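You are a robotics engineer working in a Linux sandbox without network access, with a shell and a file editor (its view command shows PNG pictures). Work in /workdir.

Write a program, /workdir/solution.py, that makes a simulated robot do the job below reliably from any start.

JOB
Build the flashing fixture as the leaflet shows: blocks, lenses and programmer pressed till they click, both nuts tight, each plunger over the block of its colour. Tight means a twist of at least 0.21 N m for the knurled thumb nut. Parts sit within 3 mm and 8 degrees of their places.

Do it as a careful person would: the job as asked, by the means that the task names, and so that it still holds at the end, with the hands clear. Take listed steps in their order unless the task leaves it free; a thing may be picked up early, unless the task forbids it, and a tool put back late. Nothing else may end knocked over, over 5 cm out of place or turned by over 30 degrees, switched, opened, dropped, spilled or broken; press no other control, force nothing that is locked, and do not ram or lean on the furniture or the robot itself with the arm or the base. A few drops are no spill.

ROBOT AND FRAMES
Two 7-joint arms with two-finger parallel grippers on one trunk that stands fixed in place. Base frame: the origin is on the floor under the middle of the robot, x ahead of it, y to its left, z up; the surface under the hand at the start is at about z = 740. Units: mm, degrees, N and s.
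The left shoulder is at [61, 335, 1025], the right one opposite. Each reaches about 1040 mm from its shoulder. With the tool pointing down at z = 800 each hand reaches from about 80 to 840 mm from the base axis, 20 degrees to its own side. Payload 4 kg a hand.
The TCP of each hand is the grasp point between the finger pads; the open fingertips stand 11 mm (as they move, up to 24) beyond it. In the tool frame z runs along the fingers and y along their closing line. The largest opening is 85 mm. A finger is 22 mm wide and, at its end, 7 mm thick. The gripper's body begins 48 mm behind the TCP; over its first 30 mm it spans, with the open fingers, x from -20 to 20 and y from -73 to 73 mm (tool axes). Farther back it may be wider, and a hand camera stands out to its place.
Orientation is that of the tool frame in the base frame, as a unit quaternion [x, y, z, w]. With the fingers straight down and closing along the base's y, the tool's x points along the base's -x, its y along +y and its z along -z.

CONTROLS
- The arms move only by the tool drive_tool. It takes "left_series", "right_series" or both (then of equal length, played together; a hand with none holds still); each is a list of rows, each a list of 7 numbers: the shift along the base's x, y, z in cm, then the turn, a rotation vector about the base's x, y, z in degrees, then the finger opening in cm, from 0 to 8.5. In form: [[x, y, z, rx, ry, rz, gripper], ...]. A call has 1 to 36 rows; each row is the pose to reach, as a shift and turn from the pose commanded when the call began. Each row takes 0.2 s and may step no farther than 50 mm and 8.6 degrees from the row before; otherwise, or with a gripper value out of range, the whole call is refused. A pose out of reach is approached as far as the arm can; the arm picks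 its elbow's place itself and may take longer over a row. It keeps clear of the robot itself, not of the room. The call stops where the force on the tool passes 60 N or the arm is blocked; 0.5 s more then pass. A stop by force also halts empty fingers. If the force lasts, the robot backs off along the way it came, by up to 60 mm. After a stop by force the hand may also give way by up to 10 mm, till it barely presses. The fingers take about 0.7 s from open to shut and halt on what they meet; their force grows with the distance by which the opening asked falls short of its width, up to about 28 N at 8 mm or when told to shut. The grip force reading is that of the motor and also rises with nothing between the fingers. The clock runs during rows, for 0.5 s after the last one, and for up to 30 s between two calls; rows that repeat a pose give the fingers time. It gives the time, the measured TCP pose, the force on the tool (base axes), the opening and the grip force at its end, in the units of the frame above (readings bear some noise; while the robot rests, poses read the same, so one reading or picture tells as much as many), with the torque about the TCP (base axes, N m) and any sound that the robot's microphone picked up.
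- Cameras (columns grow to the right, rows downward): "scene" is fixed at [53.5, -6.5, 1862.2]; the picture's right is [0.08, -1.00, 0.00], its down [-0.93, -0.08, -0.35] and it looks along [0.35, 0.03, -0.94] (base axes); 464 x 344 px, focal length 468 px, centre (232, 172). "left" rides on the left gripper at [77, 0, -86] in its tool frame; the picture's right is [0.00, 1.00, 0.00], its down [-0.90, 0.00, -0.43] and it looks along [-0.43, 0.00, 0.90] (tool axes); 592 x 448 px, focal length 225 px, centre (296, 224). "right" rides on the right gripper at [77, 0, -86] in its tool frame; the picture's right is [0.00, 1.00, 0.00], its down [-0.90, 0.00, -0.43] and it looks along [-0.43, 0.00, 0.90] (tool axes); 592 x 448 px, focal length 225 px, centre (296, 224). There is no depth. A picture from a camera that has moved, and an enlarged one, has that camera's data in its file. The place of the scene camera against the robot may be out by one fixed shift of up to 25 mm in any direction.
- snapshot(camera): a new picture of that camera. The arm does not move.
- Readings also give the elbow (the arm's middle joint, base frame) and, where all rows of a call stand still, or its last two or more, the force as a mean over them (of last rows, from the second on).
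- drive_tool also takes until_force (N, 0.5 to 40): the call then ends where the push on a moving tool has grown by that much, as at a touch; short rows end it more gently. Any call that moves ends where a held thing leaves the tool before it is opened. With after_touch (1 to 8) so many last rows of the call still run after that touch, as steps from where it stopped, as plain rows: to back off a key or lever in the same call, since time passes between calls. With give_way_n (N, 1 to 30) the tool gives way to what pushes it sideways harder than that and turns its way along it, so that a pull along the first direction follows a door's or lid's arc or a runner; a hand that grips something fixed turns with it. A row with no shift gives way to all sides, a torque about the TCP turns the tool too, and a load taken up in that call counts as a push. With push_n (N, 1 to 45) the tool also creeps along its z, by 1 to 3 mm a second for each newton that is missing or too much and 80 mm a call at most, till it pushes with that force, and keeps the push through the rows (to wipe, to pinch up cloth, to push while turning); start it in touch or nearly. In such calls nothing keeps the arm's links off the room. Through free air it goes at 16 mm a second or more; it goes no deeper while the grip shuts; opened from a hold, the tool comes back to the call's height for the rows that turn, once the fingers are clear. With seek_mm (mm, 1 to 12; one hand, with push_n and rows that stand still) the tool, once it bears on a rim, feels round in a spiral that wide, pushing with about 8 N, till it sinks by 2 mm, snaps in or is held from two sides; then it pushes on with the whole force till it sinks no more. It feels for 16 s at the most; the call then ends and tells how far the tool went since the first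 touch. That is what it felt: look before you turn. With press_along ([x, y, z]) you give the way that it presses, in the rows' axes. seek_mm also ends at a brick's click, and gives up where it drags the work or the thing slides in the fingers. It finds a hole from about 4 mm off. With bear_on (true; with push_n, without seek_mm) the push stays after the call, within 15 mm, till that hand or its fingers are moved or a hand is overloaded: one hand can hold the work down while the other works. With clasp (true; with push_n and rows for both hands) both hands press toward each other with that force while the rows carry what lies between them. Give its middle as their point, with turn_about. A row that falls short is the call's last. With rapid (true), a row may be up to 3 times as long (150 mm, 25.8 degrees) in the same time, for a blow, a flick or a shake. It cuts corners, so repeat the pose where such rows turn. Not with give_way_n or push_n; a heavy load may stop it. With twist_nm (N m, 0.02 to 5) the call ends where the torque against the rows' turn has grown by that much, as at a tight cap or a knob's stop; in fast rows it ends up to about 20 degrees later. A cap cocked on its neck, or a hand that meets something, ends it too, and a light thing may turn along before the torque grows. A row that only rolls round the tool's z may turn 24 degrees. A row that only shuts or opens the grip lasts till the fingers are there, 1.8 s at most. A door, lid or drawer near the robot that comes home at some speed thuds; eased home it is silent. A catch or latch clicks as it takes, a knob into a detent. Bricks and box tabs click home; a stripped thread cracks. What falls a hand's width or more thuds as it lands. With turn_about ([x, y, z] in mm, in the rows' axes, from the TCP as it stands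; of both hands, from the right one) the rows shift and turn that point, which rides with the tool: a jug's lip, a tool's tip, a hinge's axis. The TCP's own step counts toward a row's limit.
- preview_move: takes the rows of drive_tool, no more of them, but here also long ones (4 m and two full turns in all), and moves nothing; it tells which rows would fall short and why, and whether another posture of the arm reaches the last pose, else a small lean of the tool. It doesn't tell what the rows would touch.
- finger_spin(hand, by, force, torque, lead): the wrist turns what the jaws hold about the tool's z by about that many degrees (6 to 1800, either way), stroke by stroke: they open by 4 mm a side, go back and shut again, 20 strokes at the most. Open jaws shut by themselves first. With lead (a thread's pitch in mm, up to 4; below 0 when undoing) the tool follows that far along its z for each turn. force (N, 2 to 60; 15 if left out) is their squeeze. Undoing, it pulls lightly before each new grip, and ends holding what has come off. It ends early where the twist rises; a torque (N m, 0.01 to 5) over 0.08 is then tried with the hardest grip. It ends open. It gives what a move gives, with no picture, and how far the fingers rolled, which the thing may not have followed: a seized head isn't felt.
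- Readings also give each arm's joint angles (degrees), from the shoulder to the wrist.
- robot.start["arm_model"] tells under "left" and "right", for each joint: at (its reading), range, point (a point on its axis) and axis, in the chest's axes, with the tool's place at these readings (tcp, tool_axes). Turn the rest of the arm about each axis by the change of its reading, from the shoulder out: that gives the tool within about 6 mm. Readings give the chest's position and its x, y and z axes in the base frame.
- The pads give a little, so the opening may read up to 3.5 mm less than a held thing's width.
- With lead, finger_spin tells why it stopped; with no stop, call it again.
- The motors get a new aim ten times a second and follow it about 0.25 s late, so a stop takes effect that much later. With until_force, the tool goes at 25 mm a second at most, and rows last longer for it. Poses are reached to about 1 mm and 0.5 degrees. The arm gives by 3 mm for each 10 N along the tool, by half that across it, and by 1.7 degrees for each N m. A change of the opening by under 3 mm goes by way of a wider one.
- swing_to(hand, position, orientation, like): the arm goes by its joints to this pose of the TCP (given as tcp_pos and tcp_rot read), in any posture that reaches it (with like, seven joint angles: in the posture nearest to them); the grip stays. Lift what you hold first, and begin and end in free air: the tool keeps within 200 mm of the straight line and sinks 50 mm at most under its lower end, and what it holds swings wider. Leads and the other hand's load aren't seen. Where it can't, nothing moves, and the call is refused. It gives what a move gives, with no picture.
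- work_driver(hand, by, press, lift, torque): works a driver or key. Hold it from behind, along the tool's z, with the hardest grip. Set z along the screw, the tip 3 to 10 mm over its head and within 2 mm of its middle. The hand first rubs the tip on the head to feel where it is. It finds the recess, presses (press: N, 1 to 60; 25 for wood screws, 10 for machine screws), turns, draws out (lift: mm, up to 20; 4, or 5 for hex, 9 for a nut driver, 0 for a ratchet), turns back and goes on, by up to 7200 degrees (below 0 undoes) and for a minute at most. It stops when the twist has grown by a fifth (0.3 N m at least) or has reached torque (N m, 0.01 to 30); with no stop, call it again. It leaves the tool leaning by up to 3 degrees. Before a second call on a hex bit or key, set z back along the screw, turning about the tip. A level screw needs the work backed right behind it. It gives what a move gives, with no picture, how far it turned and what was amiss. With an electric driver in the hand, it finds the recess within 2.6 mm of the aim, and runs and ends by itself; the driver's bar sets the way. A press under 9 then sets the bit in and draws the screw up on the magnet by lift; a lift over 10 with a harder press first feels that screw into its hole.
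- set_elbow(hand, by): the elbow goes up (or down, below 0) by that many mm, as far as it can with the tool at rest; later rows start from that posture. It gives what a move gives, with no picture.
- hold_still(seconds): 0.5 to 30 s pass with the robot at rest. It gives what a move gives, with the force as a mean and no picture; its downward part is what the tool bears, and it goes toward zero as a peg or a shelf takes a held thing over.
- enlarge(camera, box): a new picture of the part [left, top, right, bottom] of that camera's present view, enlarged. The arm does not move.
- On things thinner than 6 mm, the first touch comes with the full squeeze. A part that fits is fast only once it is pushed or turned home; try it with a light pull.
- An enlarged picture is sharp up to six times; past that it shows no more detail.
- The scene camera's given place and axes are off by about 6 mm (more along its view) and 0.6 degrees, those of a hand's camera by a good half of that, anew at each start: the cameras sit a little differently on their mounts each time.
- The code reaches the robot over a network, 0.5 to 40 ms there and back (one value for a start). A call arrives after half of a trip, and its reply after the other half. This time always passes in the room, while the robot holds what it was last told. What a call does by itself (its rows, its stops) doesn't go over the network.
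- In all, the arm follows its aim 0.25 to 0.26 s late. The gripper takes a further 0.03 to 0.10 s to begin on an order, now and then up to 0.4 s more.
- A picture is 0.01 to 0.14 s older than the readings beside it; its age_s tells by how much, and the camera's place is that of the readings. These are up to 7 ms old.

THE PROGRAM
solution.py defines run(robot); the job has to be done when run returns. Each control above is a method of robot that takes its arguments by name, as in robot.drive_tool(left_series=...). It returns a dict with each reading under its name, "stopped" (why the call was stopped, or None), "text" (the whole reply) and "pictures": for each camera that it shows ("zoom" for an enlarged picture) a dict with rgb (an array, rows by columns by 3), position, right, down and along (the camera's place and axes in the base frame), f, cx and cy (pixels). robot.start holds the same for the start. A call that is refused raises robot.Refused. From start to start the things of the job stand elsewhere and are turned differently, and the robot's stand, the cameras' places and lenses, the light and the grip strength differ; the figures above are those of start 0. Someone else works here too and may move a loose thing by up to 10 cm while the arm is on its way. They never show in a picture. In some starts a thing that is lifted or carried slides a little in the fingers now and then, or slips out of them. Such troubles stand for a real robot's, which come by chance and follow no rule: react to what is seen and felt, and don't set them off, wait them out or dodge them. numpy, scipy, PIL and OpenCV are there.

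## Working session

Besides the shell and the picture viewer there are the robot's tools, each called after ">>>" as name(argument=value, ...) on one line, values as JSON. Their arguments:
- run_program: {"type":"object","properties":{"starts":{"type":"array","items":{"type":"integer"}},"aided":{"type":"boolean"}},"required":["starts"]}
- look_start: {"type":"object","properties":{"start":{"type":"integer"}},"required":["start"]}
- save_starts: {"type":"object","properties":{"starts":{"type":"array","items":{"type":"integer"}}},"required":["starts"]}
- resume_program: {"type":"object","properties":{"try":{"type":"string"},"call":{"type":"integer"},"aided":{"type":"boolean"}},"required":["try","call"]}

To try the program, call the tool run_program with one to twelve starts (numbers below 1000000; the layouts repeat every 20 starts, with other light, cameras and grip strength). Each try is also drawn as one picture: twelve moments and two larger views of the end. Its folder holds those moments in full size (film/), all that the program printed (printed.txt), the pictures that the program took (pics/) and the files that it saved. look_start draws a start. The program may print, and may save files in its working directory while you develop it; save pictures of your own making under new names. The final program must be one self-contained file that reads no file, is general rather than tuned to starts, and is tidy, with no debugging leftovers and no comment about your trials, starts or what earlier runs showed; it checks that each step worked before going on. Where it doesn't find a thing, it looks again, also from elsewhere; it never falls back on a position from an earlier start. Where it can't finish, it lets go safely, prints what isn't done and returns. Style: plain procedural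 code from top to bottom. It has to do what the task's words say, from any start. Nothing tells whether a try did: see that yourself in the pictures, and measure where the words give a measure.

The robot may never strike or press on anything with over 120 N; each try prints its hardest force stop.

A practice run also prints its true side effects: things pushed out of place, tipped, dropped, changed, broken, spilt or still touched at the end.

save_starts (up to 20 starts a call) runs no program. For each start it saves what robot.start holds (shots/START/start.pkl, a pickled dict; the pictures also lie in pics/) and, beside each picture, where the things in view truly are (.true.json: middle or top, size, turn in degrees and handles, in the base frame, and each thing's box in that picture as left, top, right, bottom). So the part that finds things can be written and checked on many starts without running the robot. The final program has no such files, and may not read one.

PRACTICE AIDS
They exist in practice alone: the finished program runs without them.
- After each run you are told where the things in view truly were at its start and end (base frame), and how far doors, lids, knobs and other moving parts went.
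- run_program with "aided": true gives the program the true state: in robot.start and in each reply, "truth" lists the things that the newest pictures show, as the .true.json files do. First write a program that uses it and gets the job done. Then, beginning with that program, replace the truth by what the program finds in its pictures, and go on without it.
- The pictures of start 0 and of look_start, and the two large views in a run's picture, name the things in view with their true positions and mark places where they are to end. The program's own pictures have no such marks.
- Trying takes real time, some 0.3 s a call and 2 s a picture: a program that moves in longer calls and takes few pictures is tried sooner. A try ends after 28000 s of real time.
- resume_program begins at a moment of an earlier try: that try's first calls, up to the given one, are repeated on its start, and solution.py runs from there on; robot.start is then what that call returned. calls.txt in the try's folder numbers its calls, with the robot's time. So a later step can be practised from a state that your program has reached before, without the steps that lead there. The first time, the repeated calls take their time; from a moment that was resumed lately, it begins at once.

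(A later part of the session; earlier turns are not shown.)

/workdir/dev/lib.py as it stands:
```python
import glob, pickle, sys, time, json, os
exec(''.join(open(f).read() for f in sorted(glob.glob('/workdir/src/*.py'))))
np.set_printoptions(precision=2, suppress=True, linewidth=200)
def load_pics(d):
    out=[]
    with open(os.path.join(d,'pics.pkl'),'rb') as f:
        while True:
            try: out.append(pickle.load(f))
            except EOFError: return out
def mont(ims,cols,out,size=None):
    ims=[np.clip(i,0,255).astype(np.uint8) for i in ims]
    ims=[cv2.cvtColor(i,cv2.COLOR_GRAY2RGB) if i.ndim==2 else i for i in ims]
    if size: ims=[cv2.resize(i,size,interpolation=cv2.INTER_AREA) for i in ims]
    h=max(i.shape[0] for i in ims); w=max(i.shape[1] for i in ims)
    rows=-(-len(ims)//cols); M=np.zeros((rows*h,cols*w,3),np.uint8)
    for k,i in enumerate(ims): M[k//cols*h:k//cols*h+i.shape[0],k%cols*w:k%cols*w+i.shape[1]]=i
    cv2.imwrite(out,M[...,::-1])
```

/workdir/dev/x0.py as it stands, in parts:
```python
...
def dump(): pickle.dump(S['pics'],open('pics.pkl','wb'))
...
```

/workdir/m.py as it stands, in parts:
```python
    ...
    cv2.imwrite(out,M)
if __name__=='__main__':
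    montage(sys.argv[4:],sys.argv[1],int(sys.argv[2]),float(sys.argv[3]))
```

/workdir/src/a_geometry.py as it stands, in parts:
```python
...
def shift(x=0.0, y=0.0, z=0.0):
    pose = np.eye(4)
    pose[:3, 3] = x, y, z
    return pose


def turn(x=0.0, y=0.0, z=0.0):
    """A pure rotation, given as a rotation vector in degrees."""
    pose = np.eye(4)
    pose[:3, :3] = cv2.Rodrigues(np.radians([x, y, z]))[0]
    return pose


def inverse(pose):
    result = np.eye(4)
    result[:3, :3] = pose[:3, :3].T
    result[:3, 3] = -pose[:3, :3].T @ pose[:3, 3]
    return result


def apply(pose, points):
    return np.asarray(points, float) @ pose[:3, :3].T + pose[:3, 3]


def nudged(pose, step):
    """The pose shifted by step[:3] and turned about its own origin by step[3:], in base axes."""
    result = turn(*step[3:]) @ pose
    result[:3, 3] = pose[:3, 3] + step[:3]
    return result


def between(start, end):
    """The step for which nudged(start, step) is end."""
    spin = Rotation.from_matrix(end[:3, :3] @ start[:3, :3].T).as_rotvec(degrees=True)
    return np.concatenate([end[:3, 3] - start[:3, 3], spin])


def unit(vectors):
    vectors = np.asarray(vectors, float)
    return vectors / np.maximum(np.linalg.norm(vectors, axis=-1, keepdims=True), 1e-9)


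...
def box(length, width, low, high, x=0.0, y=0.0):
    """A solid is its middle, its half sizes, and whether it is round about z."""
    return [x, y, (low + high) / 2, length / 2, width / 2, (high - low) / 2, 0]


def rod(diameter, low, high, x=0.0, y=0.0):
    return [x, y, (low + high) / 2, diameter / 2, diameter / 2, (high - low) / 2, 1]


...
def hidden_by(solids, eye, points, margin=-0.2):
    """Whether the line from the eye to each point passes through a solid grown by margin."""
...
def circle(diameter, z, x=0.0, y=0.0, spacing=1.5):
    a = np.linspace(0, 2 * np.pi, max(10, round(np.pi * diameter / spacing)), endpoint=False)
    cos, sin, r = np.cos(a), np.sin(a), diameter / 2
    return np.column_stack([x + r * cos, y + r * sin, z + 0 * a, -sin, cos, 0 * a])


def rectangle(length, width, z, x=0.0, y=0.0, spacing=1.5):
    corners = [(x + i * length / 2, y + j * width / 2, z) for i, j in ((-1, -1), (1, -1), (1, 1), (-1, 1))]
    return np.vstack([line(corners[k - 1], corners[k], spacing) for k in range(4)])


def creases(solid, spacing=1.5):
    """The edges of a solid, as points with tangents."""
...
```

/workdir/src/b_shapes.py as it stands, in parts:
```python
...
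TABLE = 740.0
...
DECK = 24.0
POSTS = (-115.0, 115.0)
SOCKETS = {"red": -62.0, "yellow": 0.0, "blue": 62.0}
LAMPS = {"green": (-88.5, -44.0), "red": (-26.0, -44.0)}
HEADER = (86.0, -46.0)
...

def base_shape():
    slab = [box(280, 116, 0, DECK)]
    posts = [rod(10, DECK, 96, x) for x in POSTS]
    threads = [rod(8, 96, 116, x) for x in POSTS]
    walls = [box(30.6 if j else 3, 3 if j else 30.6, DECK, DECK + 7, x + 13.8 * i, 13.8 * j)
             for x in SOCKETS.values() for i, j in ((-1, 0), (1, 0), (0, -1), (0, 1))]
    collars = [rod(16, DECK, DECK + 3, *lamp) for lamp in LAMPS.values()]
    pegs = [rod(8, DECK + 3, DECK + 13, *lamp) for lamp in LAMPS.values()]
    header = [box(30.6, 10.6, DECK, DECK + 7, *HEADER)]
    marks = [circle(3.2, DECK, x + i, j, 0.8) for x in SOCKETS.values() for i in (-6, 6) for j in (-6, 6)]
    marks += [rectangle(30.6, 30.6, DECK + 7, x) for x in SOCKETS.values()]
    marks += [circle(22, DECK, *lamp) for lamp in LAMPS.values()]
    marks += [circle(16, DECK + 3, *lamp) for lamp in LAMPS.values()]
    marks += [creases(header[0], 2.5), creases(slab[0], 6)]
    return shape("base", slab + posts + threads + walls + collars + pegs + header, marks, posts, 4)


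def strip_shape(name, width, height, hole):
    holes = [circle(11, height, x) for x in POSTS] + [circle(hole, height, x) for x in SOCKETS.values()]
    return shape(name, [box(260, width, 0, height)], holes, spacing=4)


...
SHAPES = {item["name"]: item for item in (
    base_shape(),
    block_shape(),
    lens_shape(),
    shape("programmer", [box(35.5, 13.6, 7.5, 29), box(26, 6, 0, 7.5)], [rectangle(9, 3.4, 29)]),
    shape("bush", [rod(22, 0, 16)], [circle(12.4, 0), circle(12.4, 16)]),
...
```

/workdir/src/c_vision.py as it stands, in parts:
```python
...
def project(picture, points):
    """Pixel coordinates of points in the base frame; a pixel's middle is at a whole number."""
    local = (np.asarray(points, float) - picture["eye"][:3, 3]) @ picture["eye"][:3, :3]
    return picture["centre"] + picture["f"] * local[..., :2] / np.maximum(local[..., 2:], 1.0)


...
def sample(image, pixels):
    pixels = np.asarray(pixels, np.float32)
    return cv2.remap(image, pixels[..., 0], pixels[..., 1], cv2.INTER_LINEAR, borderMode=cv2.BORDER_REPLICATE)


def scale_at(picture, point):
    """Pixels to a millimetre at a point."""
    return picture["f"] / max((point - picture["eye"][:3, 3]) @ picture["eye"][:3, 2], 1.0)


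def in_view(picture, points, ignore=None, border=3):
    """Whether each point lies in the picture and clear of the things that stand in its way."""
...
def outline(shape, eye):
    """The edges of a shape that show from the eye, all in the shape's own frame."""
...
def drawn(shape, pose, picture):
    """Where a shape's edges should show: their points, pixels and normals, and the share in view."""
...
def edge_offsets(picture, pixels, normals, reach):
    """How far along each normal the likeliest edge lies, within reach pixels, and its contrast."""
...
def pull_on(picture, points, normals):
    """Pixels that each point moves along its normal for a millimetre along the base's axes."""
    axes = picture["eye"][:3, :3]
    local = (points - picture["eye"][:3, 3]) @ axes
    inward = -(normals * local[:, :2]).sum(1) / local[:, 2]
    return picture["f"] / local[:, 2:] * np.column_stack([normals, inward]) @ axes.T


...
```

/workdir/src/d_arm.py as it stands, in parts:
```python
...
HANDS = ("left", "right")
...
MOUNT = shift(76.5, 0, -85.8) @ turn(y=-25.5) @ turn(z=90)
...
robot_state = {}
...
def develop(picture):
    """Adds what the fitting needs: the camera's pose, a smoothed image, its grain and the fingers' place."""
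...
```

```bash
cd /workdir; df -h . | tail -1; du -sh runs/010_start0/*; cat > dev/cal2.py <<'EOF'
exec(open('/workdir/dev/lib.py').read())
def edge_equations(shape,pose,picture,reach):
    points, pixels, normals, _ = drawn(shape, pose, picture)
    limit = max(1.5, reach * scale_at(picture, pose[:3, 3]))
    offset, contrast = edge_offsets(picture, pixels, normals, limit)
    return points, pull_on(picture, points, normals), offset, np.clip((contrast - picture["grain"]) / 20, 0, 1), np.full(len(points),limit)
def solve(rows,offsets,weights,limits,stiffness,so_far):
    step=np.zeros(len(so_far))
    for share in (0.8, 0.5, 0.3, 0.3):
        trust = weights / (1 + ((offsets - rows @ step) / (share * limits)) ** 2) ** 2
        weighted = rows.T * trust / 4
        step = np.linalg.solve(weighted @ rows + stiffness, weighted @ offsets - stiffness @ so_far)
    return step
def calibrate(pictures,guess,zs=2.0,shape=None):
    shape=shape or SHAPES['base']
    pose=guess; fix=np.eye(4)
    stiffness=np.diag(1/np.square([10,10,zs,.1,.1,5,5,5,5,.6,.6,.6]))
    for reach in (8,6,4,2.5,1.5,1,0.6,0.5):
        eq=[]
        for p in pictures:
            p['eye']=p['tool']@MOUNT@fix
            pts,pull,o,w,l=edge_equations(shape,pose,p,reach)
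            R=p['eye'][:3,:3]
            eq.append((np.hstack([pull,np.radians(np.cross(pts-pose[:3,3],pull)),-pull@R,-np.radians(np.cross(pts-p['eye'][:3,3],pull))@R]),o,w,l))
        rows,o,w,l=map(np.concatenate,zip(*eq))
        step=solve(rows,o,w,l,stiffness,np.concatenate([between(guess,pose),between(np.eye(4),fix)]))
        pose=nudged(pose,step[:6]); fix=fix@nudged(np.eye(4),step[6:])
    res=o-rows@step
    for p in pictures: p['eye']=p['tool']@MOUNT@fix
    return pose,fix,np.median(np.abs(res[w>.5]))
def load(s):
    d=(glob.glob(f'/workdir/runs/01[01]_start{s}'))[0]
    P=load_pics(d); T=pickle.load(open(d+'/truth.pkl','rb'))
    for h in HANDS: robot_state[h]=dict(mount=MOUNT)
    return [develop(p) for p in P],T
if __name__=='__main__':
  out={}
  for s in range(20):
    P,T=load(s); b=T[0]; guess=shift(*b['centre'][:2],TABLE)@turn(z=b['yaw'])
    r={}
    for h in HANDS:
        pics=[p for p in P if p['hand']==h and p['f']>450]
        pose,fix,res=calibrate(pics,guess); r[h]=(pose,fix)
        print(s,h[0],len(pics),between(guess,pose),between(np.eye(4),fix),round(res,2))
    out[s]=r
  pickle.dump(out,open('dev/cal.pkl','wb'))
EOF
time python3 dev/cal2.py
```

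```text
/dev/vda        252G  2.1G   80G   3% /
4.0K	runs/010_start0/calls.txt
2.4M	runs/010_start0/film
1.3M	runs/010_start0/film.png
4.0K	runs/010_start0/log.txt
6.4M	runs/010_start0/pics
14M	runs/010_start0/pics.pkl
0	runs/010_start0/printed.txt
32K	runs/010_start0/solution.py
2.0M	runs/010_start0/start.pkl
4.0K	runs/010_start0/truth.pkl
0 l 3 [-0.05  0.6  -0.87  0.01  0.01  0.16] [ 2.68  0.03  0.28  0.12 -0.    0.14] 0.39
0 r 3 [ 0.15  0.16 -0.84  0.01  0.03  0.11] [-1.47  0.54 -0.8  -0.09  0.27  0.02] 0.31
1 l 3 [ 0.33 -0.2  -0.01 -0.01  0.01 -0.06] [-0.83  1.4  -4.32  0.18  0.18 -0.09] 0.35
1 r 4 [ 0.14  0.13  0.01 -0.   -0.   -0.15] [ 0.12 -1.03 -1.59  0.33  0.23 -0.13] 0.36
2 l 3 [-0.19  0.68 -0.91  0.01  0.05 -0.12] [ 0.98  3.81  2.6  -0.13 -0.24 -0.1 ] 0.29
2 r 3 [-0.21  0.44 -0.29  0.01 -0.    0.11] [ 0.07 -3.61 -0.87 -0.36  0.04 -0.16] 0.34
3 l 3 [ 0.03  0.16 -0.21 -0.04  0.01  0.14] [ 3.78 -1.59  1.73 -0.07 -0.29 -0.05] 0.34
3 r 4 [ 0.2   0.41 -0.17  0.01  0.02  0.05] [-0.76 -0.35  6.24  0.24  0.2  -0.14] 0.38
4 l 3 [ 1.3   0.27  0.37  0.   -0.05 -0.39] [-3.08 -1.14  1.64 -0.54  0.47 -0.17] 0.34
4 r 4 [ 0.06  0.17 -0.44 -0.01 -0.02 -0.59] [ 4.46 -0.77 -3.3   0.2   0.04  0.12] 0.41
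5 l 3 [-0.08 -0.19  0.02 -0.04  0.05  0.46] [ 0.88 -1.09 -1.    0.28 -0.61 -0.54] 0.33
5 r 4 [-0.44  0.49 -0.33  0.02  0.02  0.06] [-1.83 -1.9  -0.2  -0.17  0.16  0.2 ] 0.4
6 l 3 [-0.31  0.34 -0.64 -0.    0.    0.22] [ 2.16  0.2  -4.25 -0.36 -0.08 -0.09] 0.33
6 r 4 [-0.02 -0.28 -0.43  0.02 -0.    0.54] [ 0.31  1.84 -0.64 -0.2   0.26 -0.25] 0.44
7 l 4 [-0.39  0.38 -0.65  0.01  0.04  0.54] [ 1.47 -1.01 -5.48  0.03  0.24 -0.27] 0.41
7 r 4 [-0.02  0.5   0.02  0.03  0.01  0.17] [ 3.26  0.14 -3.06  0.17  0.32  0.  ] 0.4
8 l 3 [ 0.36  0.62 -0.5   0.01  0.02 -0.05] [ 0.38 -1.56  0.88 -0.15 -0.09 -0.21] 0.37
8 r 4 [ 0.13 -0.03 -0.66  0.01 -0.01 -0.2 ] [-1.96 -1.4   2.07  0.08  0.47 -0.09] 0.38
9 l 3 [ 0.24  0.02 -0.81  0.01  0.01  0.46] [ 0.58  0.66  2.59  0.13  0.36 -0.1 ] 0.32
9 r 4 [ 0.38 -0.17 -0.98  0.01  0.01  0.26] [ 0.9   0.13  0.11  0.2   0.12 -0.06] 0.38
10 l 3 [-0.23  0.08 -0.12 -0.02  0.02  0.19] [ 5.51 -2.09  3.5   0.05  0.01 -0.15] 0.33
10 r 4 [ 0.03  0.11 -0.55  0.02  0.01  0.12] [-0.86  1.87 -6.54 -0.18 -0.04 -0.14] 0.37
11 l 3 [ 0.51 -0.23  0.16  0.   -0.02  0.04] [-0.78  2.63  1.6  -0.39 -0.17 -0.08] 0.4
11 r 4 [ 0.07 -0.12 -1.15  0.03 -0.    0.24] [-3.2  -0.31 -2.83 -0.26 -0.23 -0.23] 0.34
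12 l 3 [-0.47  0.4  -0.76 -0.01 -0.04  0.29] [-1.63 -0.61 -2.41 -0.11 -0.19  0.12] 0.37
12 r 4 [-0.23 -1.16 -2.02  0.01 -0.03  0.94] [ 5.72  4.16 -3.01 -0.37  0.09 -0.16] 0.64
13 l 3 [ 0.4  -0.01  0.43  0.01 -0.   -0.21] [-0.5  -1.75 -5.    0.29  0.29  0.07] 0.4
13 r 4 [-0.3  -0.87 -1.78  0.01 -0.02  0.15] [ 4.13  1.77  2.78 -0.25  0.24 -0.21] 0.66
14 l 3 [-0.41  0.28 -0.49  0.01 -0.02  0.19] [-0.85  1.05 -1.67  0.08 -0.13  0.01] 0.33
14 r 4 [ 0.02  0.52 -0.17  0.03 -0.02  0.21] [-2.61 -0.95 -0.36  0.11 -0.07  0.14] 0.36
15 l 3 [ 0.45 -0.22  0.24  0.01  0.02 -0.18] [ 0.68  2.99 -9.31  0.08 -0.3  -0.17] 0.3
15 r 4 [-0.27  0.41 -0.18  0.01  0.01  0.15] [-0.91 -0.51 -1.58 -0.3   0.21 -0.2 ] 0.35
16 l 3 [-0.02  0.05 -0.41  0.    0.    0.05] [ 1.17 -0.81 -2.13 -0.22  0.02  0.01] 0.36
16 r 4 [-0.73 -0.65 -4.94 -0.01  0.02 -0.  ] [-1.64  5.01  6.14  0.25 -0.05 -0.01] 0.68
17 l 3 [-0.54  0.2  -0.7  -0.03  0.02  0.23] [ 2.71  1.76 -2.05 -0.01 -0.31 -0.  ] 0.31
17 r 4 [0.18 0.05 0.01 0.   0.01 0.2 ] [-1.08 -1.78  5.94  0.01 -0.25 -0.24] 0.47
18 l 4 [-0.14  0.45 -0.36 -0.    0.02  0.26] [ 1.33  1.48 -3.49  0.11  0.03  0.02] 0.34
18 r 3 [-0.36  0.48 -0.8   0.01  0.   -0.06] [-3.37  0.28  0.72  0.03  0.27 -0.22] 0.35
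19 l 3 [-0.15 -0.1   0.14 -0.04  0.01  0.27] [ 0.62 -2.21 -4.2  -0.27 -0.4  -0.12] 0.3
19 r 3 [ 0.14 -0.19 -0.46 -0.   -0.    0.16] [-0.83  1.38 -4.96 -0.32  0.05 -0.24] 0.32
real	0m12.931s
user	0m12.152s
sys	0m0.262s
```

```bash
cd /workdir; cat >> dev/lib.py <<'EOF'
def overlay(picture,items,up=2,crop=None,colour=(255,0,255)):
    im=cv2.resize(picture['rgb'],None,fx=up,fy=up,interpolation=cv2.INTER_CUBIC)
    allp=[]
    for shape,pose in items:
        _,px,_,_=drawn(shape,pose,picture); allp.append(px)
        for u,v in (px+.5)*up-.5: 
            if 0<=round(v)<im.shape[0] and 0<=round(u)<im.shape[1]: im[round(v),round(u)]=colour
            if up>1 and 0<=round(v)<im.shape[0]-1 and 0<=round(u)<im.shape[1]-1: im[round(v):round(v)+2,round(u):round(u)+2]=colour
    if crop:
        px=np.vstack(allp)
        if len(px):
            c=((px.min(0)+px.max(0))/2*up).astype(int); 
            im=cv2.getRectSubPix(im,(crop,crop),(float(c[0]),float(c[1])))
    return im
def load(s):
    d=(glob.glob(f'/workdir/runs/01[01]_start{s}'))[0]
    P=load_pics(d); T=pickle.load(open(d+'/truth.pkl','rb'))
    cal=pickle.load(open('/workdir/dev/cal.pkl','rb'))[s]
    for h in HANDS: robot_state[h]=dict(mount=MOUNT@cal[h][1],held=None)
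    return [develop(p) for p in P],T,cal
EOF
python3 - <<'EOF'
exec(open('/workdir/dev/lib.py').read())
P,T,cal=load(0)
pics=[p for p in P if p['hand']=='left' and p['f']>450]
mont([overlay(p,[(SHAPES['base'],cal['left'][0])],3)[150:1050,:] for p in pics[:2]],1,'a.png')
EOF
```

```text
(no output)
```

View /workdir/a.png

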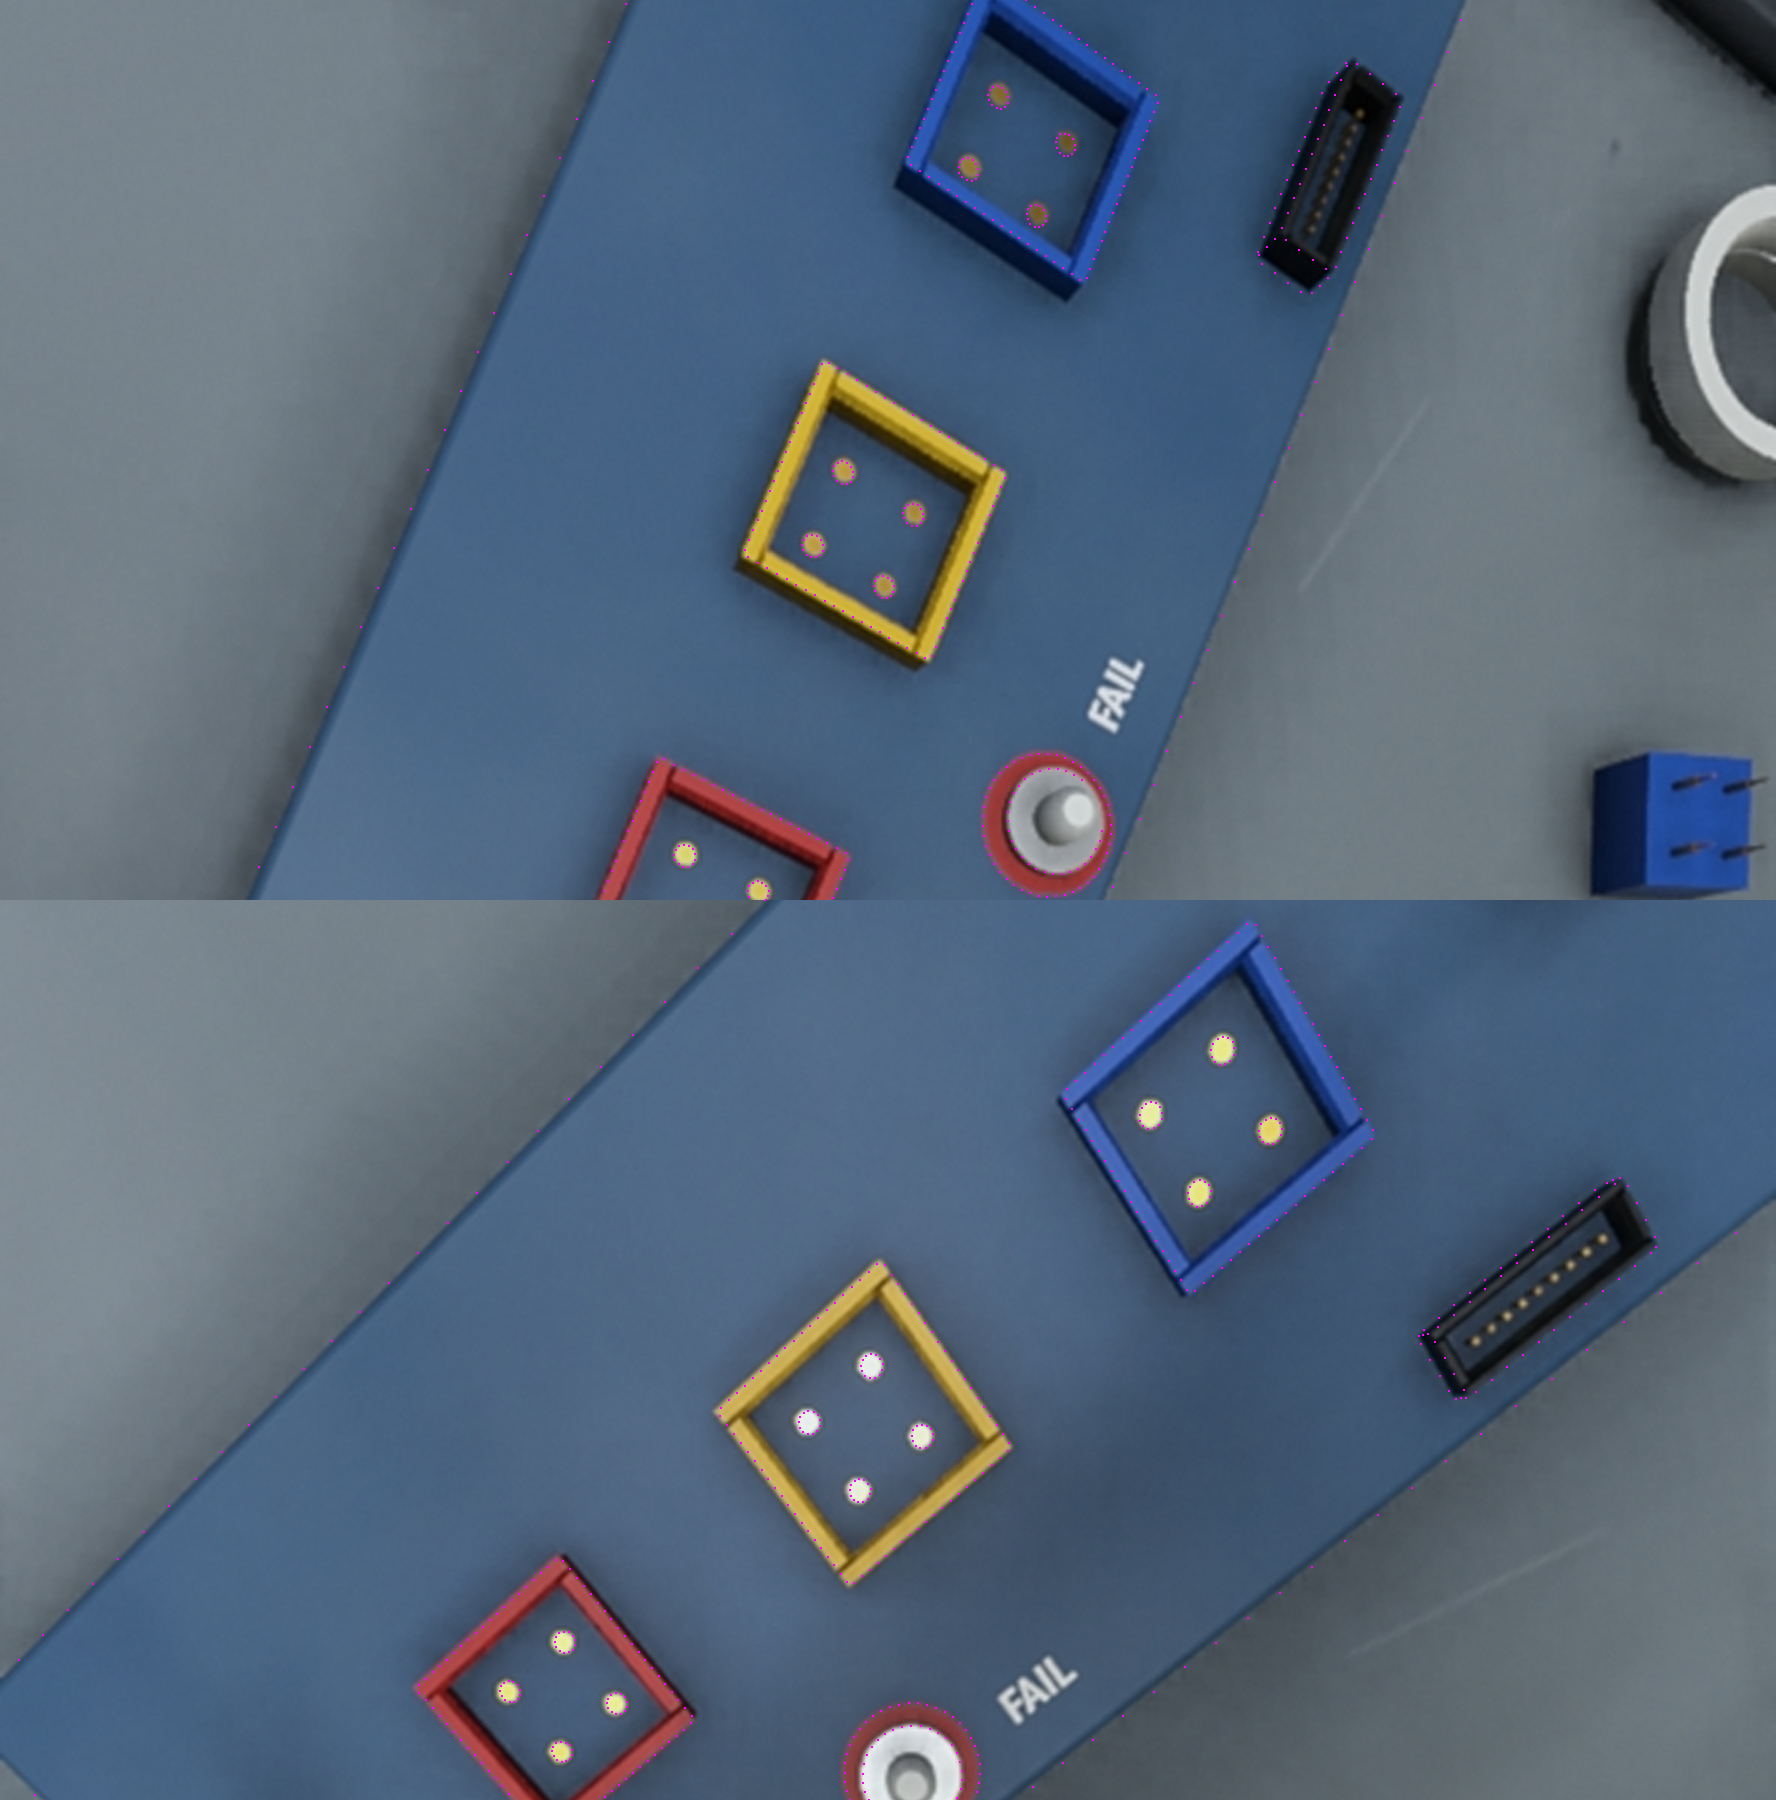

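```bash
cd /workdir; cat > dev/dims.py <<'EOF'
exec(open('/workdir/dev/cal2.py').read().split('def load(s)')[0])
def all_edges(shape,eye):
    s=dict(shape); s['solids']=[]
    global hidden_by
    return outline(s,eye)
def dim_rows(make,par,keys,pose,picture,reach,cache):
    """equations incl. jacobian wrt dims"""
    if not cache:
        cache['0']=make(par)
        for k in keys: cache[k]=make({**par,k:par[k]+1e-3})
    sh=cache['0']; eye=apply(inverse(pose),picture['eye'][:3,3])
    E=all_edges(sh,eye); vis=~hidden_by(sh['solids'],eye,E[:,:3])
    pts=apply(pose,E[:,:3]); px=project(picture,pts)
    along=project(picture,pts+.1*E[:,3:]@pose[:3,:3].T)-px
    keep=vis&(np.linalg.norm(along,axis=1)>.025*scale_at(picture,pose[:3,3]))&in_view(picture,pts,sh['name'])
    if keep.sum()<8: return None
    n=unit(along[keep])[:,::-1]*(1,-1); pts=pts[keep]
    limit=max(1.5,reach*scale_at(picture,pose[:3,3]))
    o,c=edge_offsets(picture,px[keep],n,limit); pull=pull_on(picture,pts,n)
    J=[]
    for k in keys:
        E2=all_edges(cache[k],eye)
        J.append((((E2[keep,:3]-E[keep,:3])@pose[:3,:3].T)*pull).sum(1)/1e-3 if len(E2)==len(E) else 0*o)
    return pts,pull,np.array(J).T,o,np.clip((c-picture['grain'])/20,0,1),np.full(len(o),limit)
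def make_base(q):
    slab=[box(q['L'],q['W'],0,q['deck'])]
    posts=[rod(q['pd'],DECK,q['ph'],s*q['px']) for s in (-1,1)]
    threads=[rod(q['td'],q['ph'],q['th'],s*q['px']) for s in (-1,1)]
    S=[-q['sx'],0,q['sx']]; LA=[(q['gx'],q['ly']),(q['rx'],q['ly'])]
    walls=[box(q['so'] if j else 3,3 if j else q['so'],DECK,q['wh'],x+(q['so']-3)/2*i,(q['so']-3)/2*j) for x in S for i,j in ((-1,0),(1,0),(0,-1),(0,1))]
    collars=[rod(q['cd'],DECK,q['ch'],*l) for l in LA]; pegs=[rod(8,q['ch'],DECK+13,*l) for l in LA]
    header=[box(q['hl'],q['hw'],DECK,q['hh'],q['hx'],q['hy'])]
    marks=[circle(q['dd'],q['dz'],x+i,j,.8) for x in S for i in (-6,6) for j in (-6,6)]
    marks+=[rectangle(q['so'],q['so'],q['wh'],x) for x in S]
    marks+=[circle(q['rd'],q['rz'],*l) for l in LA]+[circle(q['cd'],q['ch'],*l) for l in LA]
    marks+=[creases(header[0],2.5),creases(slab[0],6)]
    return shape('base',slab+posts+threads+walls+collars+pegs+header,marks,posts+threads,4)
if __name__=='__main__':
  par=dict(L=280,W=116,deck=24,pd=10,ph=96,px=115,td=8,th=116,sx=62,gx=-88.5,rx=-26,ly=-44,so=30.6,wh=31,cd=16,ch=27,hl=30.3,hw=10.3,hh=31,hx=86,hy=-46,dd=3.2,dz=24.1,rd=22,rz=24.1)
  keys=list(par); sets=[]
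  for s in range(20):
    P,T,cal=load(s)
    for h in HANDS:
        if (s,h) in ((12,'right'),(13,'right'),(16,'right')): continue
        sets.append(dict(s=s,h=h,pics=[p for p in P if p['hand']==h and p['f']>450],pose=cal[h][0],fix=cal[h][1],guess=shift(*T[0]['centre'][:2],TABLE)@turn(z=T[0]['yaw'])))
  stiff=np.diag(1/np.square([10,10,.05,.05,.05,5,5,5,5,.6,.6,.6]))
  for it in range(5):
    cache={}; H=np.eye(len(keys))*1.0; g=np.zeros(len(keys)); store=[]
    for S in sets:
        eq=[]
        for p in S['pics']:
            p['eye']=p['tool']@MOUNT@S['fix']; R=p['eye'][:3,:3]
            pts,pull,J,o,w,l=dim_rows(make_base,par,keys,S['pose'],p,.8,cache)
            eq.append((np.hstack([pull,np.radians(np.cross(pts-S['pose'][:3,3],pull)),-pull@R,-np.radians(np.cross(pts-p['eye'][:3,3],pull))@R]),J,o,w,l))
        A,J,o,w,l=map(np.concatenate,zip(*eq)); w=w/(1+(o/(.5*l))**2)**2/4
        sf=np.concatenate([between(S['guess'],S['pose']),between(np.eye(4),S['fix'])])
        Ai=np.linalg.inv(A.T*w@A+stiff); B=A.T*w@J; ga=A.T*w@o-stiff@sf
        H+=J.T*w@J-B.T@Ai@B; g+=J.T*w@o-B.T@Ai@ga; store.append((Ai,B,ga,np.median(np.abs(o))))
    d=np.linalg.solve(H,g)
    for k,v in zip(keys,d): par[k]+=v
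    for S,(Ai,B,ga,_) in zip(sets,store):
        st=Ai@(ga-B@d); S['pose']=nudged(S['pose'],st[:6]); S['fix']=S['fix']@nudged(np.eye(4),st[6:])
    print(np.mean([x[3] for x in store]),{k:round(float(v),2) for k,v in par.items()})
  D=np.array([between(S['guess'],S['pose']) for S in sets if S['s'] not in (4,11,12,14)]); print(D.mean(0),D.std(0))
  D=np.array([between(np.eye(4),S['fix']) for S in sets]); print(D.mean(0),D.std(0))
EOF
time python3 dev/dims.py
```

```text
0.3486461820634636 {'L': 279.65, 'W': 115.73, 'deck': 23.19, 'pd': 9.95, 'ph': 95.45, 'px': 114.99, 'td': 7.94, 'th': 115.24, 'sx': 61.99, 'gx': -88.08, 'rx': -26.0, 'ly': -43.99, 'so': 30.82, 'wh': 30.15, 'cd': 16.13, 'ch': 26.96, 'hl': 30.21, 'hw': 10.26, 'hh': 30.41, 'hx': 86.04, 'hy': -46.0, 'dd': 3.21, 'dz': 24.04, 'rd': 22.03, 'rz': 24.09}
0.20046127305642977 {'L': 279.63, 'W': 115.67, 'deck': 23.04, 'pd': 9.93, 'ph': 95.35, 'px': 115.0, 'td': 7.93, 'th': 114.87, 'sx': 62.0, 'gx': -88.01, 'rx': -26.0, 'ly': -44.0, 'so': 30.87, 'wh': 30.02, 'cd': 16.15, 'ch': 27.0, 'hl': 30.2, 'hw': 10.22, 'hh': 30.29, 'hx': 86.08, 'hy': -46.01, 'dd': 3.22, 'dz': 24.11, 'rd': 22.04, 'rz': 24.15}
0.18349735640190742 {'L': 279.63, 'W': 115.65, 'deck': 22.99, 'pd': 9.93, 'ph': 95.29, 'px': 115.01, 'td': 7.93, 'th': 114.66, 'sx': 62.0, 'gx': -88.0, 'rx': -26.0, 'ly': -44.0, 'so': 30.89, 'wh': 29.98, 'cd': 16.15, 'ch': 27.0, 'hl': 30.21, 'hw': 10.2, 'hh': 30.22, 'hx': 86.1, 'hy': -46.01, 'dd': 3.22, 'dz': 24.12, 'rd': 22.04, 'rz': 24.16}
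0.17963757808949496 {'L': 279.62, 'W': 115.64, 'deck': 22.97, 'pd': 9.93, 'ph': 95.22, 'px': 115.01, 'td': 7.92, 'th': 114.47, 'sx': 62.0, 'gx': -88.0, 'rx': -26.0, 'ly': -44.0, 'so': 30.89, 'wh': 29.97, 'cd': 16.15, 'ch': 27.0, 'hl': 30.22, 'hw': 10.18, 'hh': 30.17, 'hx': 86.11, 'hy': -46.01, 'dd': 3.22, 'dz': 24.12, 'rd': 22.04, 'rz': 24.16}
0.17925737908965833 {'L': 279.63, 'W': 115.63, 'deck': 22.97, 'pd': 9.93, 'ph': 95.15, 'px': 115.01, 'td': 7.93, 'th': 114.35, 'sx': 62.0, 'gx': -88.0, 'rx': -26.0, 'ly': -44.0, 'so': 30.89, 'wh': 29.97, 'cd': 16.15, 'ch': 27.0, 'hl': 30.23, 'hw': 10.17, 'hh': 30.14, 'hx': 86.12, 'hy': -46.01, 'dd': 3.21, 'dz': 24.12, 'rd': 22.04, 'rz': 24.16}
[-0.04  0.23 -0.    0.01  0.   -0.01] [0.26 0.23 0.02 0.01 0.01 0.18]
[ 0.23 -0.09 -0.82 -0.02 -0.03 -0.01] [1.82 1.56 3.27 0.21 0.24 0.21]
real	0m15.264s
user	0m24.127s
sys	0m0.466s
```

```bash
cd /workdir; python3 - <<'EOF'
import re
s=open('src/b_shapes.py').read()
old=s[s.index('def base_shape'):s.index('def strip_shape')]
new='''def base_shape():
    slab = [box(279.6, 115.6, 0, DECK - 1)]
    posts = [rod(10, DECK, 95, x) for x in POSTS] + [rod(8, 95, 114.3, x) for x in POSTS]
    walls = [box(31 if j else 3, 3 if j else 31, DECK, DECK + 6, x + 14 * i, 14 * j)
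             for x in SOCKETS.values() for i, j in ((-1, 0), (1, 0), (0, -1), (0, 1))]
    collars = [rod(16.1, DECK, DECK + 3, *lamp) for lamp in LAMPS.values()]
    pegs = [rod(8, DECK + 3, DECK + 13, *lamp) for lamp in LAMPS.values()]
    header = [box(30.2, 10.2, DECK, DECK + 6, *HEADER)]
    marks = [circle(3.2, DECK + 0.1, x + i, j, 0.8) for x in SOCKETS.values() for i in (-6, 6) for j in (-6, 6)]
    marks += [rectangle(30.9, 30.9, DECK + 6, x) for x in SOCKETS.values()]
    marks += [circle(size, DECK + z, *lamp) for lamp in LAMPS.values() for size, z in ((22, 0.1), (16.1, 3))]
    marks += [creases(header[0], 2.5), creases(slab[0], 6)]
    return shape("base", slab + posts + walls + collars + pegs + header, marks, posts, 4)


'''
s=s.replace(old,new).replace('-88.5','-88.0')
open('src/b_shapes.py','w').write(s)
s=open('dev/cal2.py').read()
s=s.replace("    for reach in (8,6,4,2.5,1.5,1,0.6,0.5):\n","    for reach in (12,8,5,3,2,1.5,1,0.6,0.5):\n        shape=SLAB if reach>2.5 else SHAPES['base']\n").replace("zs=2.0","zs=0.1").replace("def edge_eq","SLAB=shape('base',SHAPES['base']['solids'][:1],spacing=4)\ndef edge_eq")
open('dev/cal2.py','w').write(s)
EOF
python3 dev/cal2.py | awk '{print}' | cut -c1-110 | grep -E '^(4|11|12|13|14|15|16|17) '
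cat >> dev/lib.py <<'EOF'
def mosaic(pics,z=744,res=1.5,xr=(170,1050),yr=(-720,760)):
    X,Y=np.meshgrid(np.arange(xr[1],xr[0],-res),np.arange(yr[1],yr[0],-res),indexing='ij')
    pts=np.stack([X,Y,0*X+z],-1); best=np.full(X.shape,1e9); out=np.zeros(X.shape+(3,),np.float32)
    for p in pics:
        px=project(p,pts); ok=(px>2).all(-1)&(px[...,0]<589)&(px[...,1]<430)
        d=np.hypot(X-p['eye'][0,3],Y-p['eye'][1,3]); d[~ok]=1e9
        m=d<best; best[m]=d[m]; out[m]=sample(p['rgb'].astype(np.float32),px)[m]
    return out
EOF
python3 - <<'EOF'
exec(open('/workdir/dev/lib.py').read())
ims=[]
for s in (4,11,14,2,16,18):
    P,T,cal=load(s); ims.append(mosaic([p for p in P if p['f']<450],res=1.6))
mont(ims,2,'a.png')
EOF
```

```text
4 l 3 [ 0.63  0.33  0.04 -0.01 -0.03 -0.4 ] [-2.69 -0.16  2.91 -0.38  0.43 -0.21] 0.13
4 r 4 [ 0.06  0.21 -0.02 -0.01 -0.02 -0.4 ] [ 4.09 -0.73 -2.89  0.25  0.21 -0.08] 0.18
11 l 3 [ 0.09 -0.1   0.04  0.01  0.01  0.15] [-0.24  2.55  2.78 -0.43 -0.25 -0.19] 0.14
11 r 4 [ 0.06  0.08 -0.09  0.02  0.03  0.2 ] [-3.27 -0.09 -2.96 -0.16 -0.25 -0.2 ] 0.21
12 l 3 [-0.22  0.19 -0.04 -0.01  0.03  0.5 ] [-0.75 -1.06 -2.82 -0.14 -0.27 -0.15] 0.16
12 r 4 [-3.39 -7.23 -0.01  0.01 -0.01  0.72] [ 2.68  5.04 -3.56 -0.46  0.14  0.1 ] 0.48
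13 l 3 [-8.79  3.16  0.01  0.    0.   -0.26] [ 5.72  4.06 -3.76 -0.1   0.16  0.12] 0.41
13 r 4 [ 0.13  0.37 -0.    0.04 -0.02  0.08] [ 3.22  0.29  3.98 -0.24  0.39 -0.02] 0.19
14 l 3 [-0.75  0.33 -0.    0.    0.02 -0.02] [ 0.31  0.83 -1.7  -0.02 -0.4   0.11] 0.17
14 r 4 [ 0.07  0.26  0.06 -0.   -0.03  0.32] [-1.71 -0.77 -0.09  0.13 -0.17 -0.03] 0.23
15 l 3 [ 0.    0.    0.08  0.01 -0.   -0.16] [ 1.13  2.98 -8.27  0.04 -0.38 -0.22] 0.18
15 r 4 [-0.44  0.49  0.04  0.03  0.02  0.13] [-0.51 -0.77 -1.46 -0.36  0.08 -0.19] 0.17
16 l 3 [-0.1   0.05  0.   -0.04  0.    0.03] [ 1.21 -0.8  -1.75 -0.2   0.01  0.02] 0.17
16 r 4 [-1.14  5.14  0.01 -0.04  0.01  0.24] [ 0.48 -0.93  5.22 -0.34 -0.87 -0.23] 0.73
17 l 3 [-0.35  0.1  -0.06  0.    0.02  0.13] [ 2.06  1.8  -2.15  0.05 -0.21  0.11] 0.15
17 r 4 [0.06 0.01 0.02 0.01 0.02 0.19] [-0.07 -1.99  6.8  -0.01 -0.46 -0.31] 0.26
```

View /workdir/a.png

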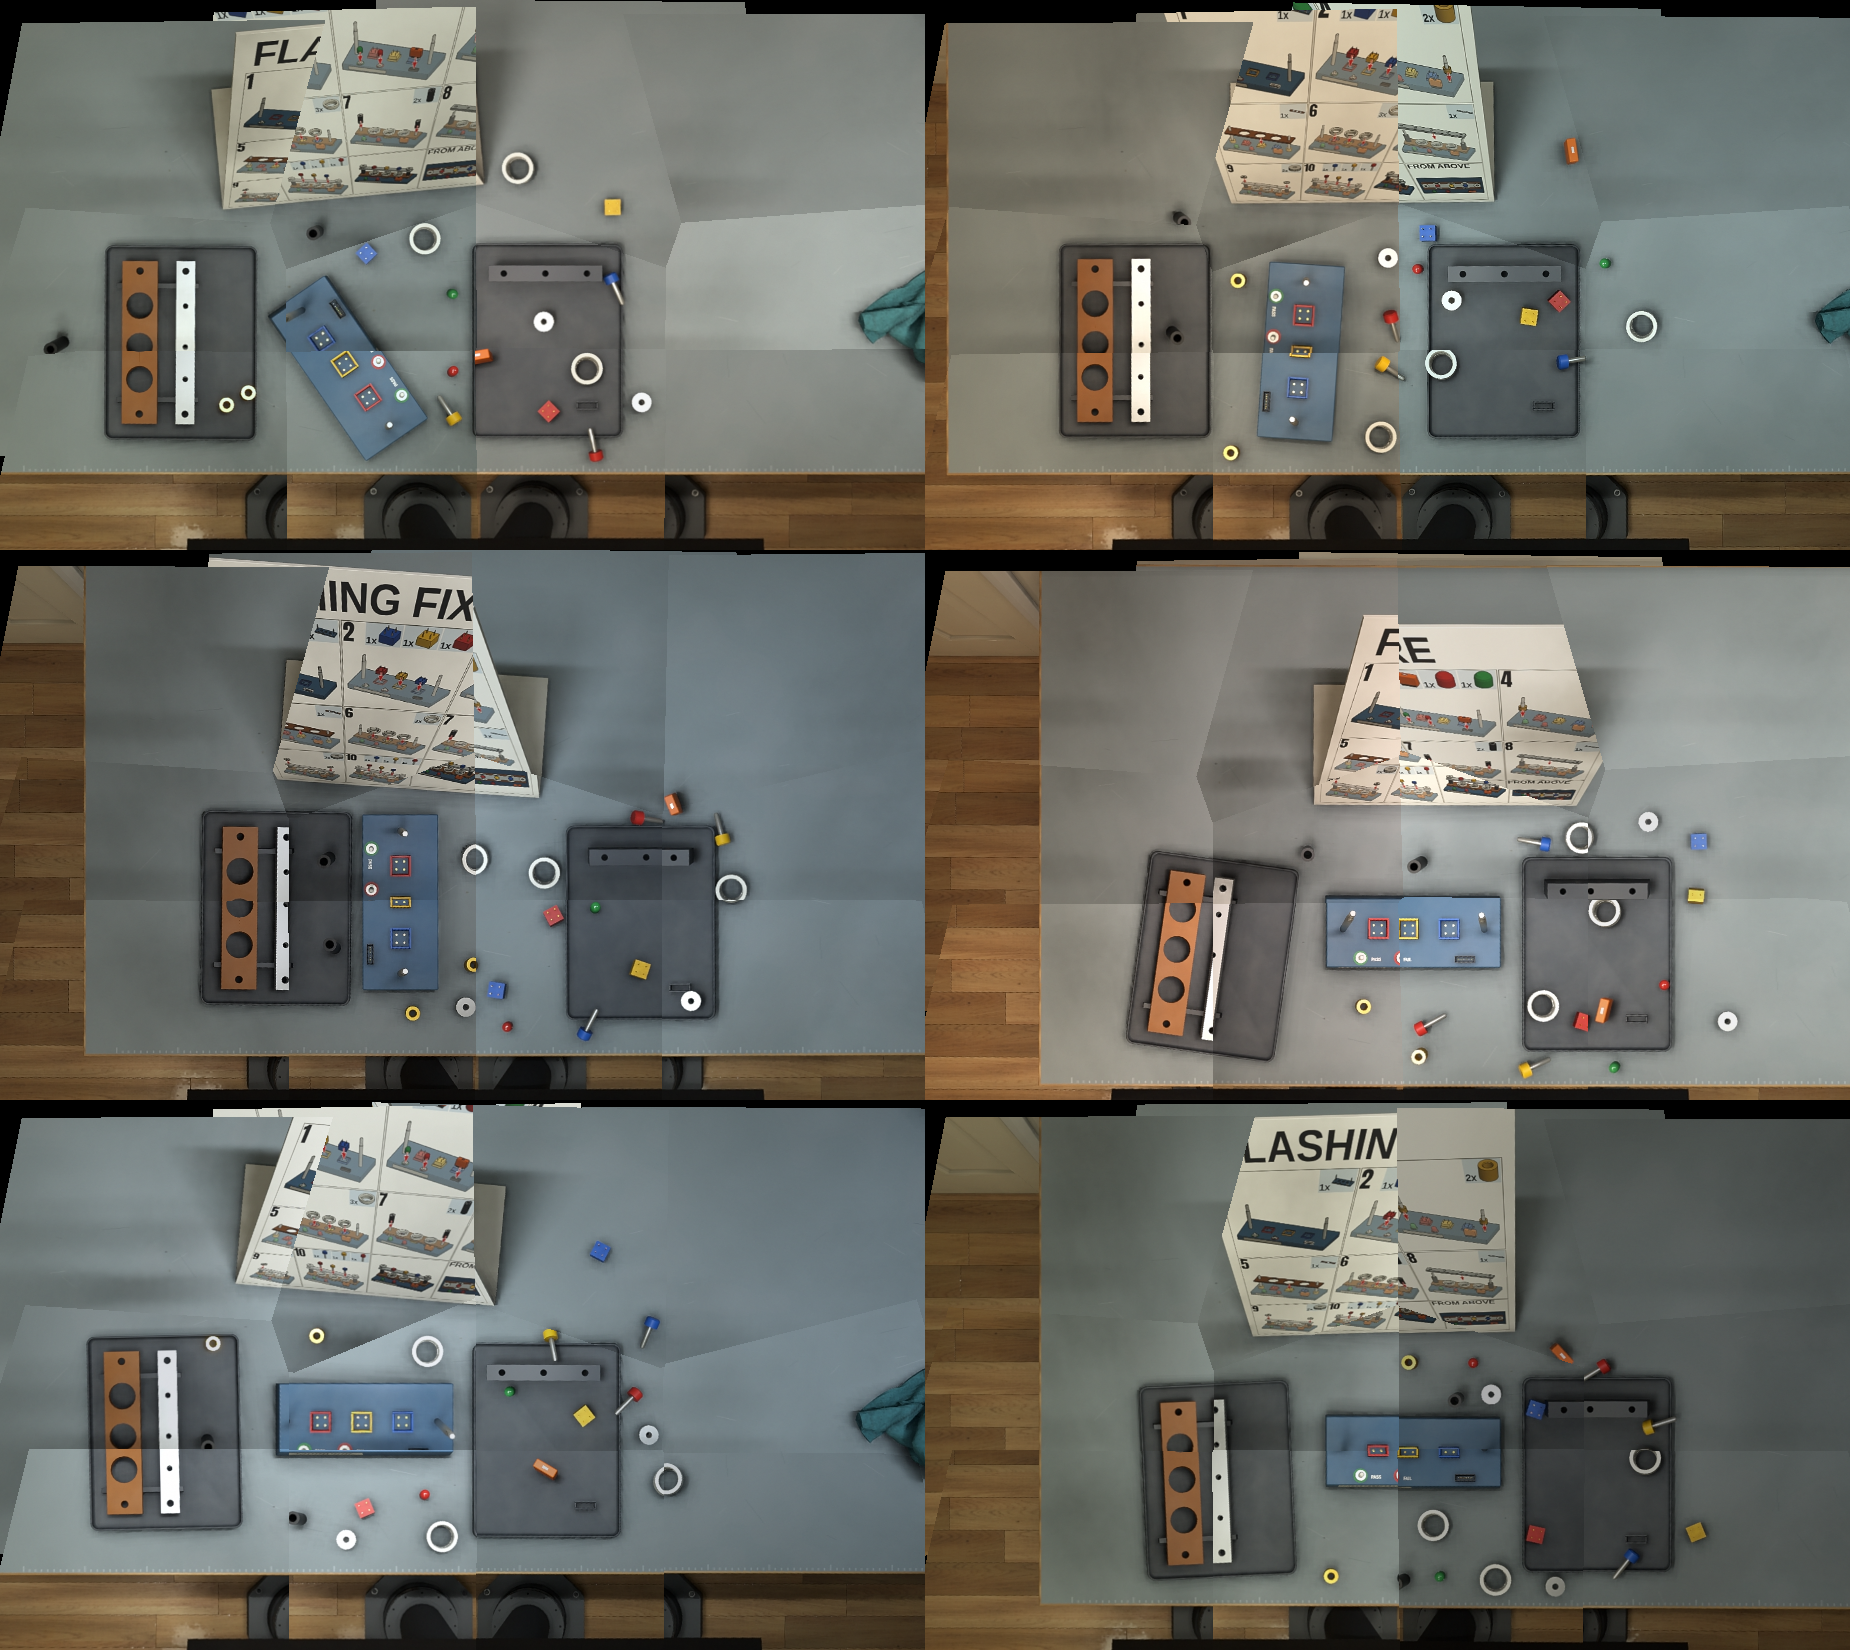

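```bash
cd /workdir
python3 - <<'EOF'
exec(open('/workdir/dev/lib.py').read())
P,T,cal=load(3)
S=[p for p in P if p['f']<450]
def ortho(p,c,z,half=(190,150),res=.45):
    X,Y=np.meshgrid(np.arange(c[0]+half[0],c[0]-half[0],-res),np.arange(c[1]+half[1],c[1]-half[1],-res),indexing='ij')
    im=sample(p['rgb'].astype(np.float32),project(p,np.stack([X,Y,0*X+z],-1)))
    im=255*(im/255)**.7
    for k in range(-180,181,20):
        r=int((half[0]-k)/res); im[r:r+1,:14]=(255,0,0); cv2.putText(im,str(k),(16,r+4),0,.4,(255,255,0))
        if abs(k)<half[1]: q=int((half[1]-k)/res); im[:14,q:q+1]=(255,0,0); cv2.putText(im,str(k),(q-12,26),0,.4,(255,255,0))
    return im
for p in S: print(p['id'],p['eye'][:3,3])
mont([ortho(S[0],(455,350),750),ortho(S[3],(455,350),750),ortho(S[6],(455,-270),750),ortho(S[9],(455,-270),750),ortho(S[8],(455,-270),750),ortho(S[11],(455,-270),750)],3,'a.png')
EOF
```

```text
1 [ 360.03  446.14 1176.52]
2 [ 358.49  143.31 1177.14]
3 [ 620.27  143.82 1176.43]
4 [ 620.58  446.98 1178.05]
5 [ 786.53  437.69 1171.02]
6 [ 713.64  181.97 1149.76]
10 [ 356.3  -449.34 1174.93]
11 [ 357.47 -149.41 1173.57]
12 [ 621.54 -149.73 1176.21]
13 [ 619.1  -448.93 1173.79]
14 [ 783.54 -437.5  1168.33]
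15 [ 711.89 -181.33 1145.59]
```

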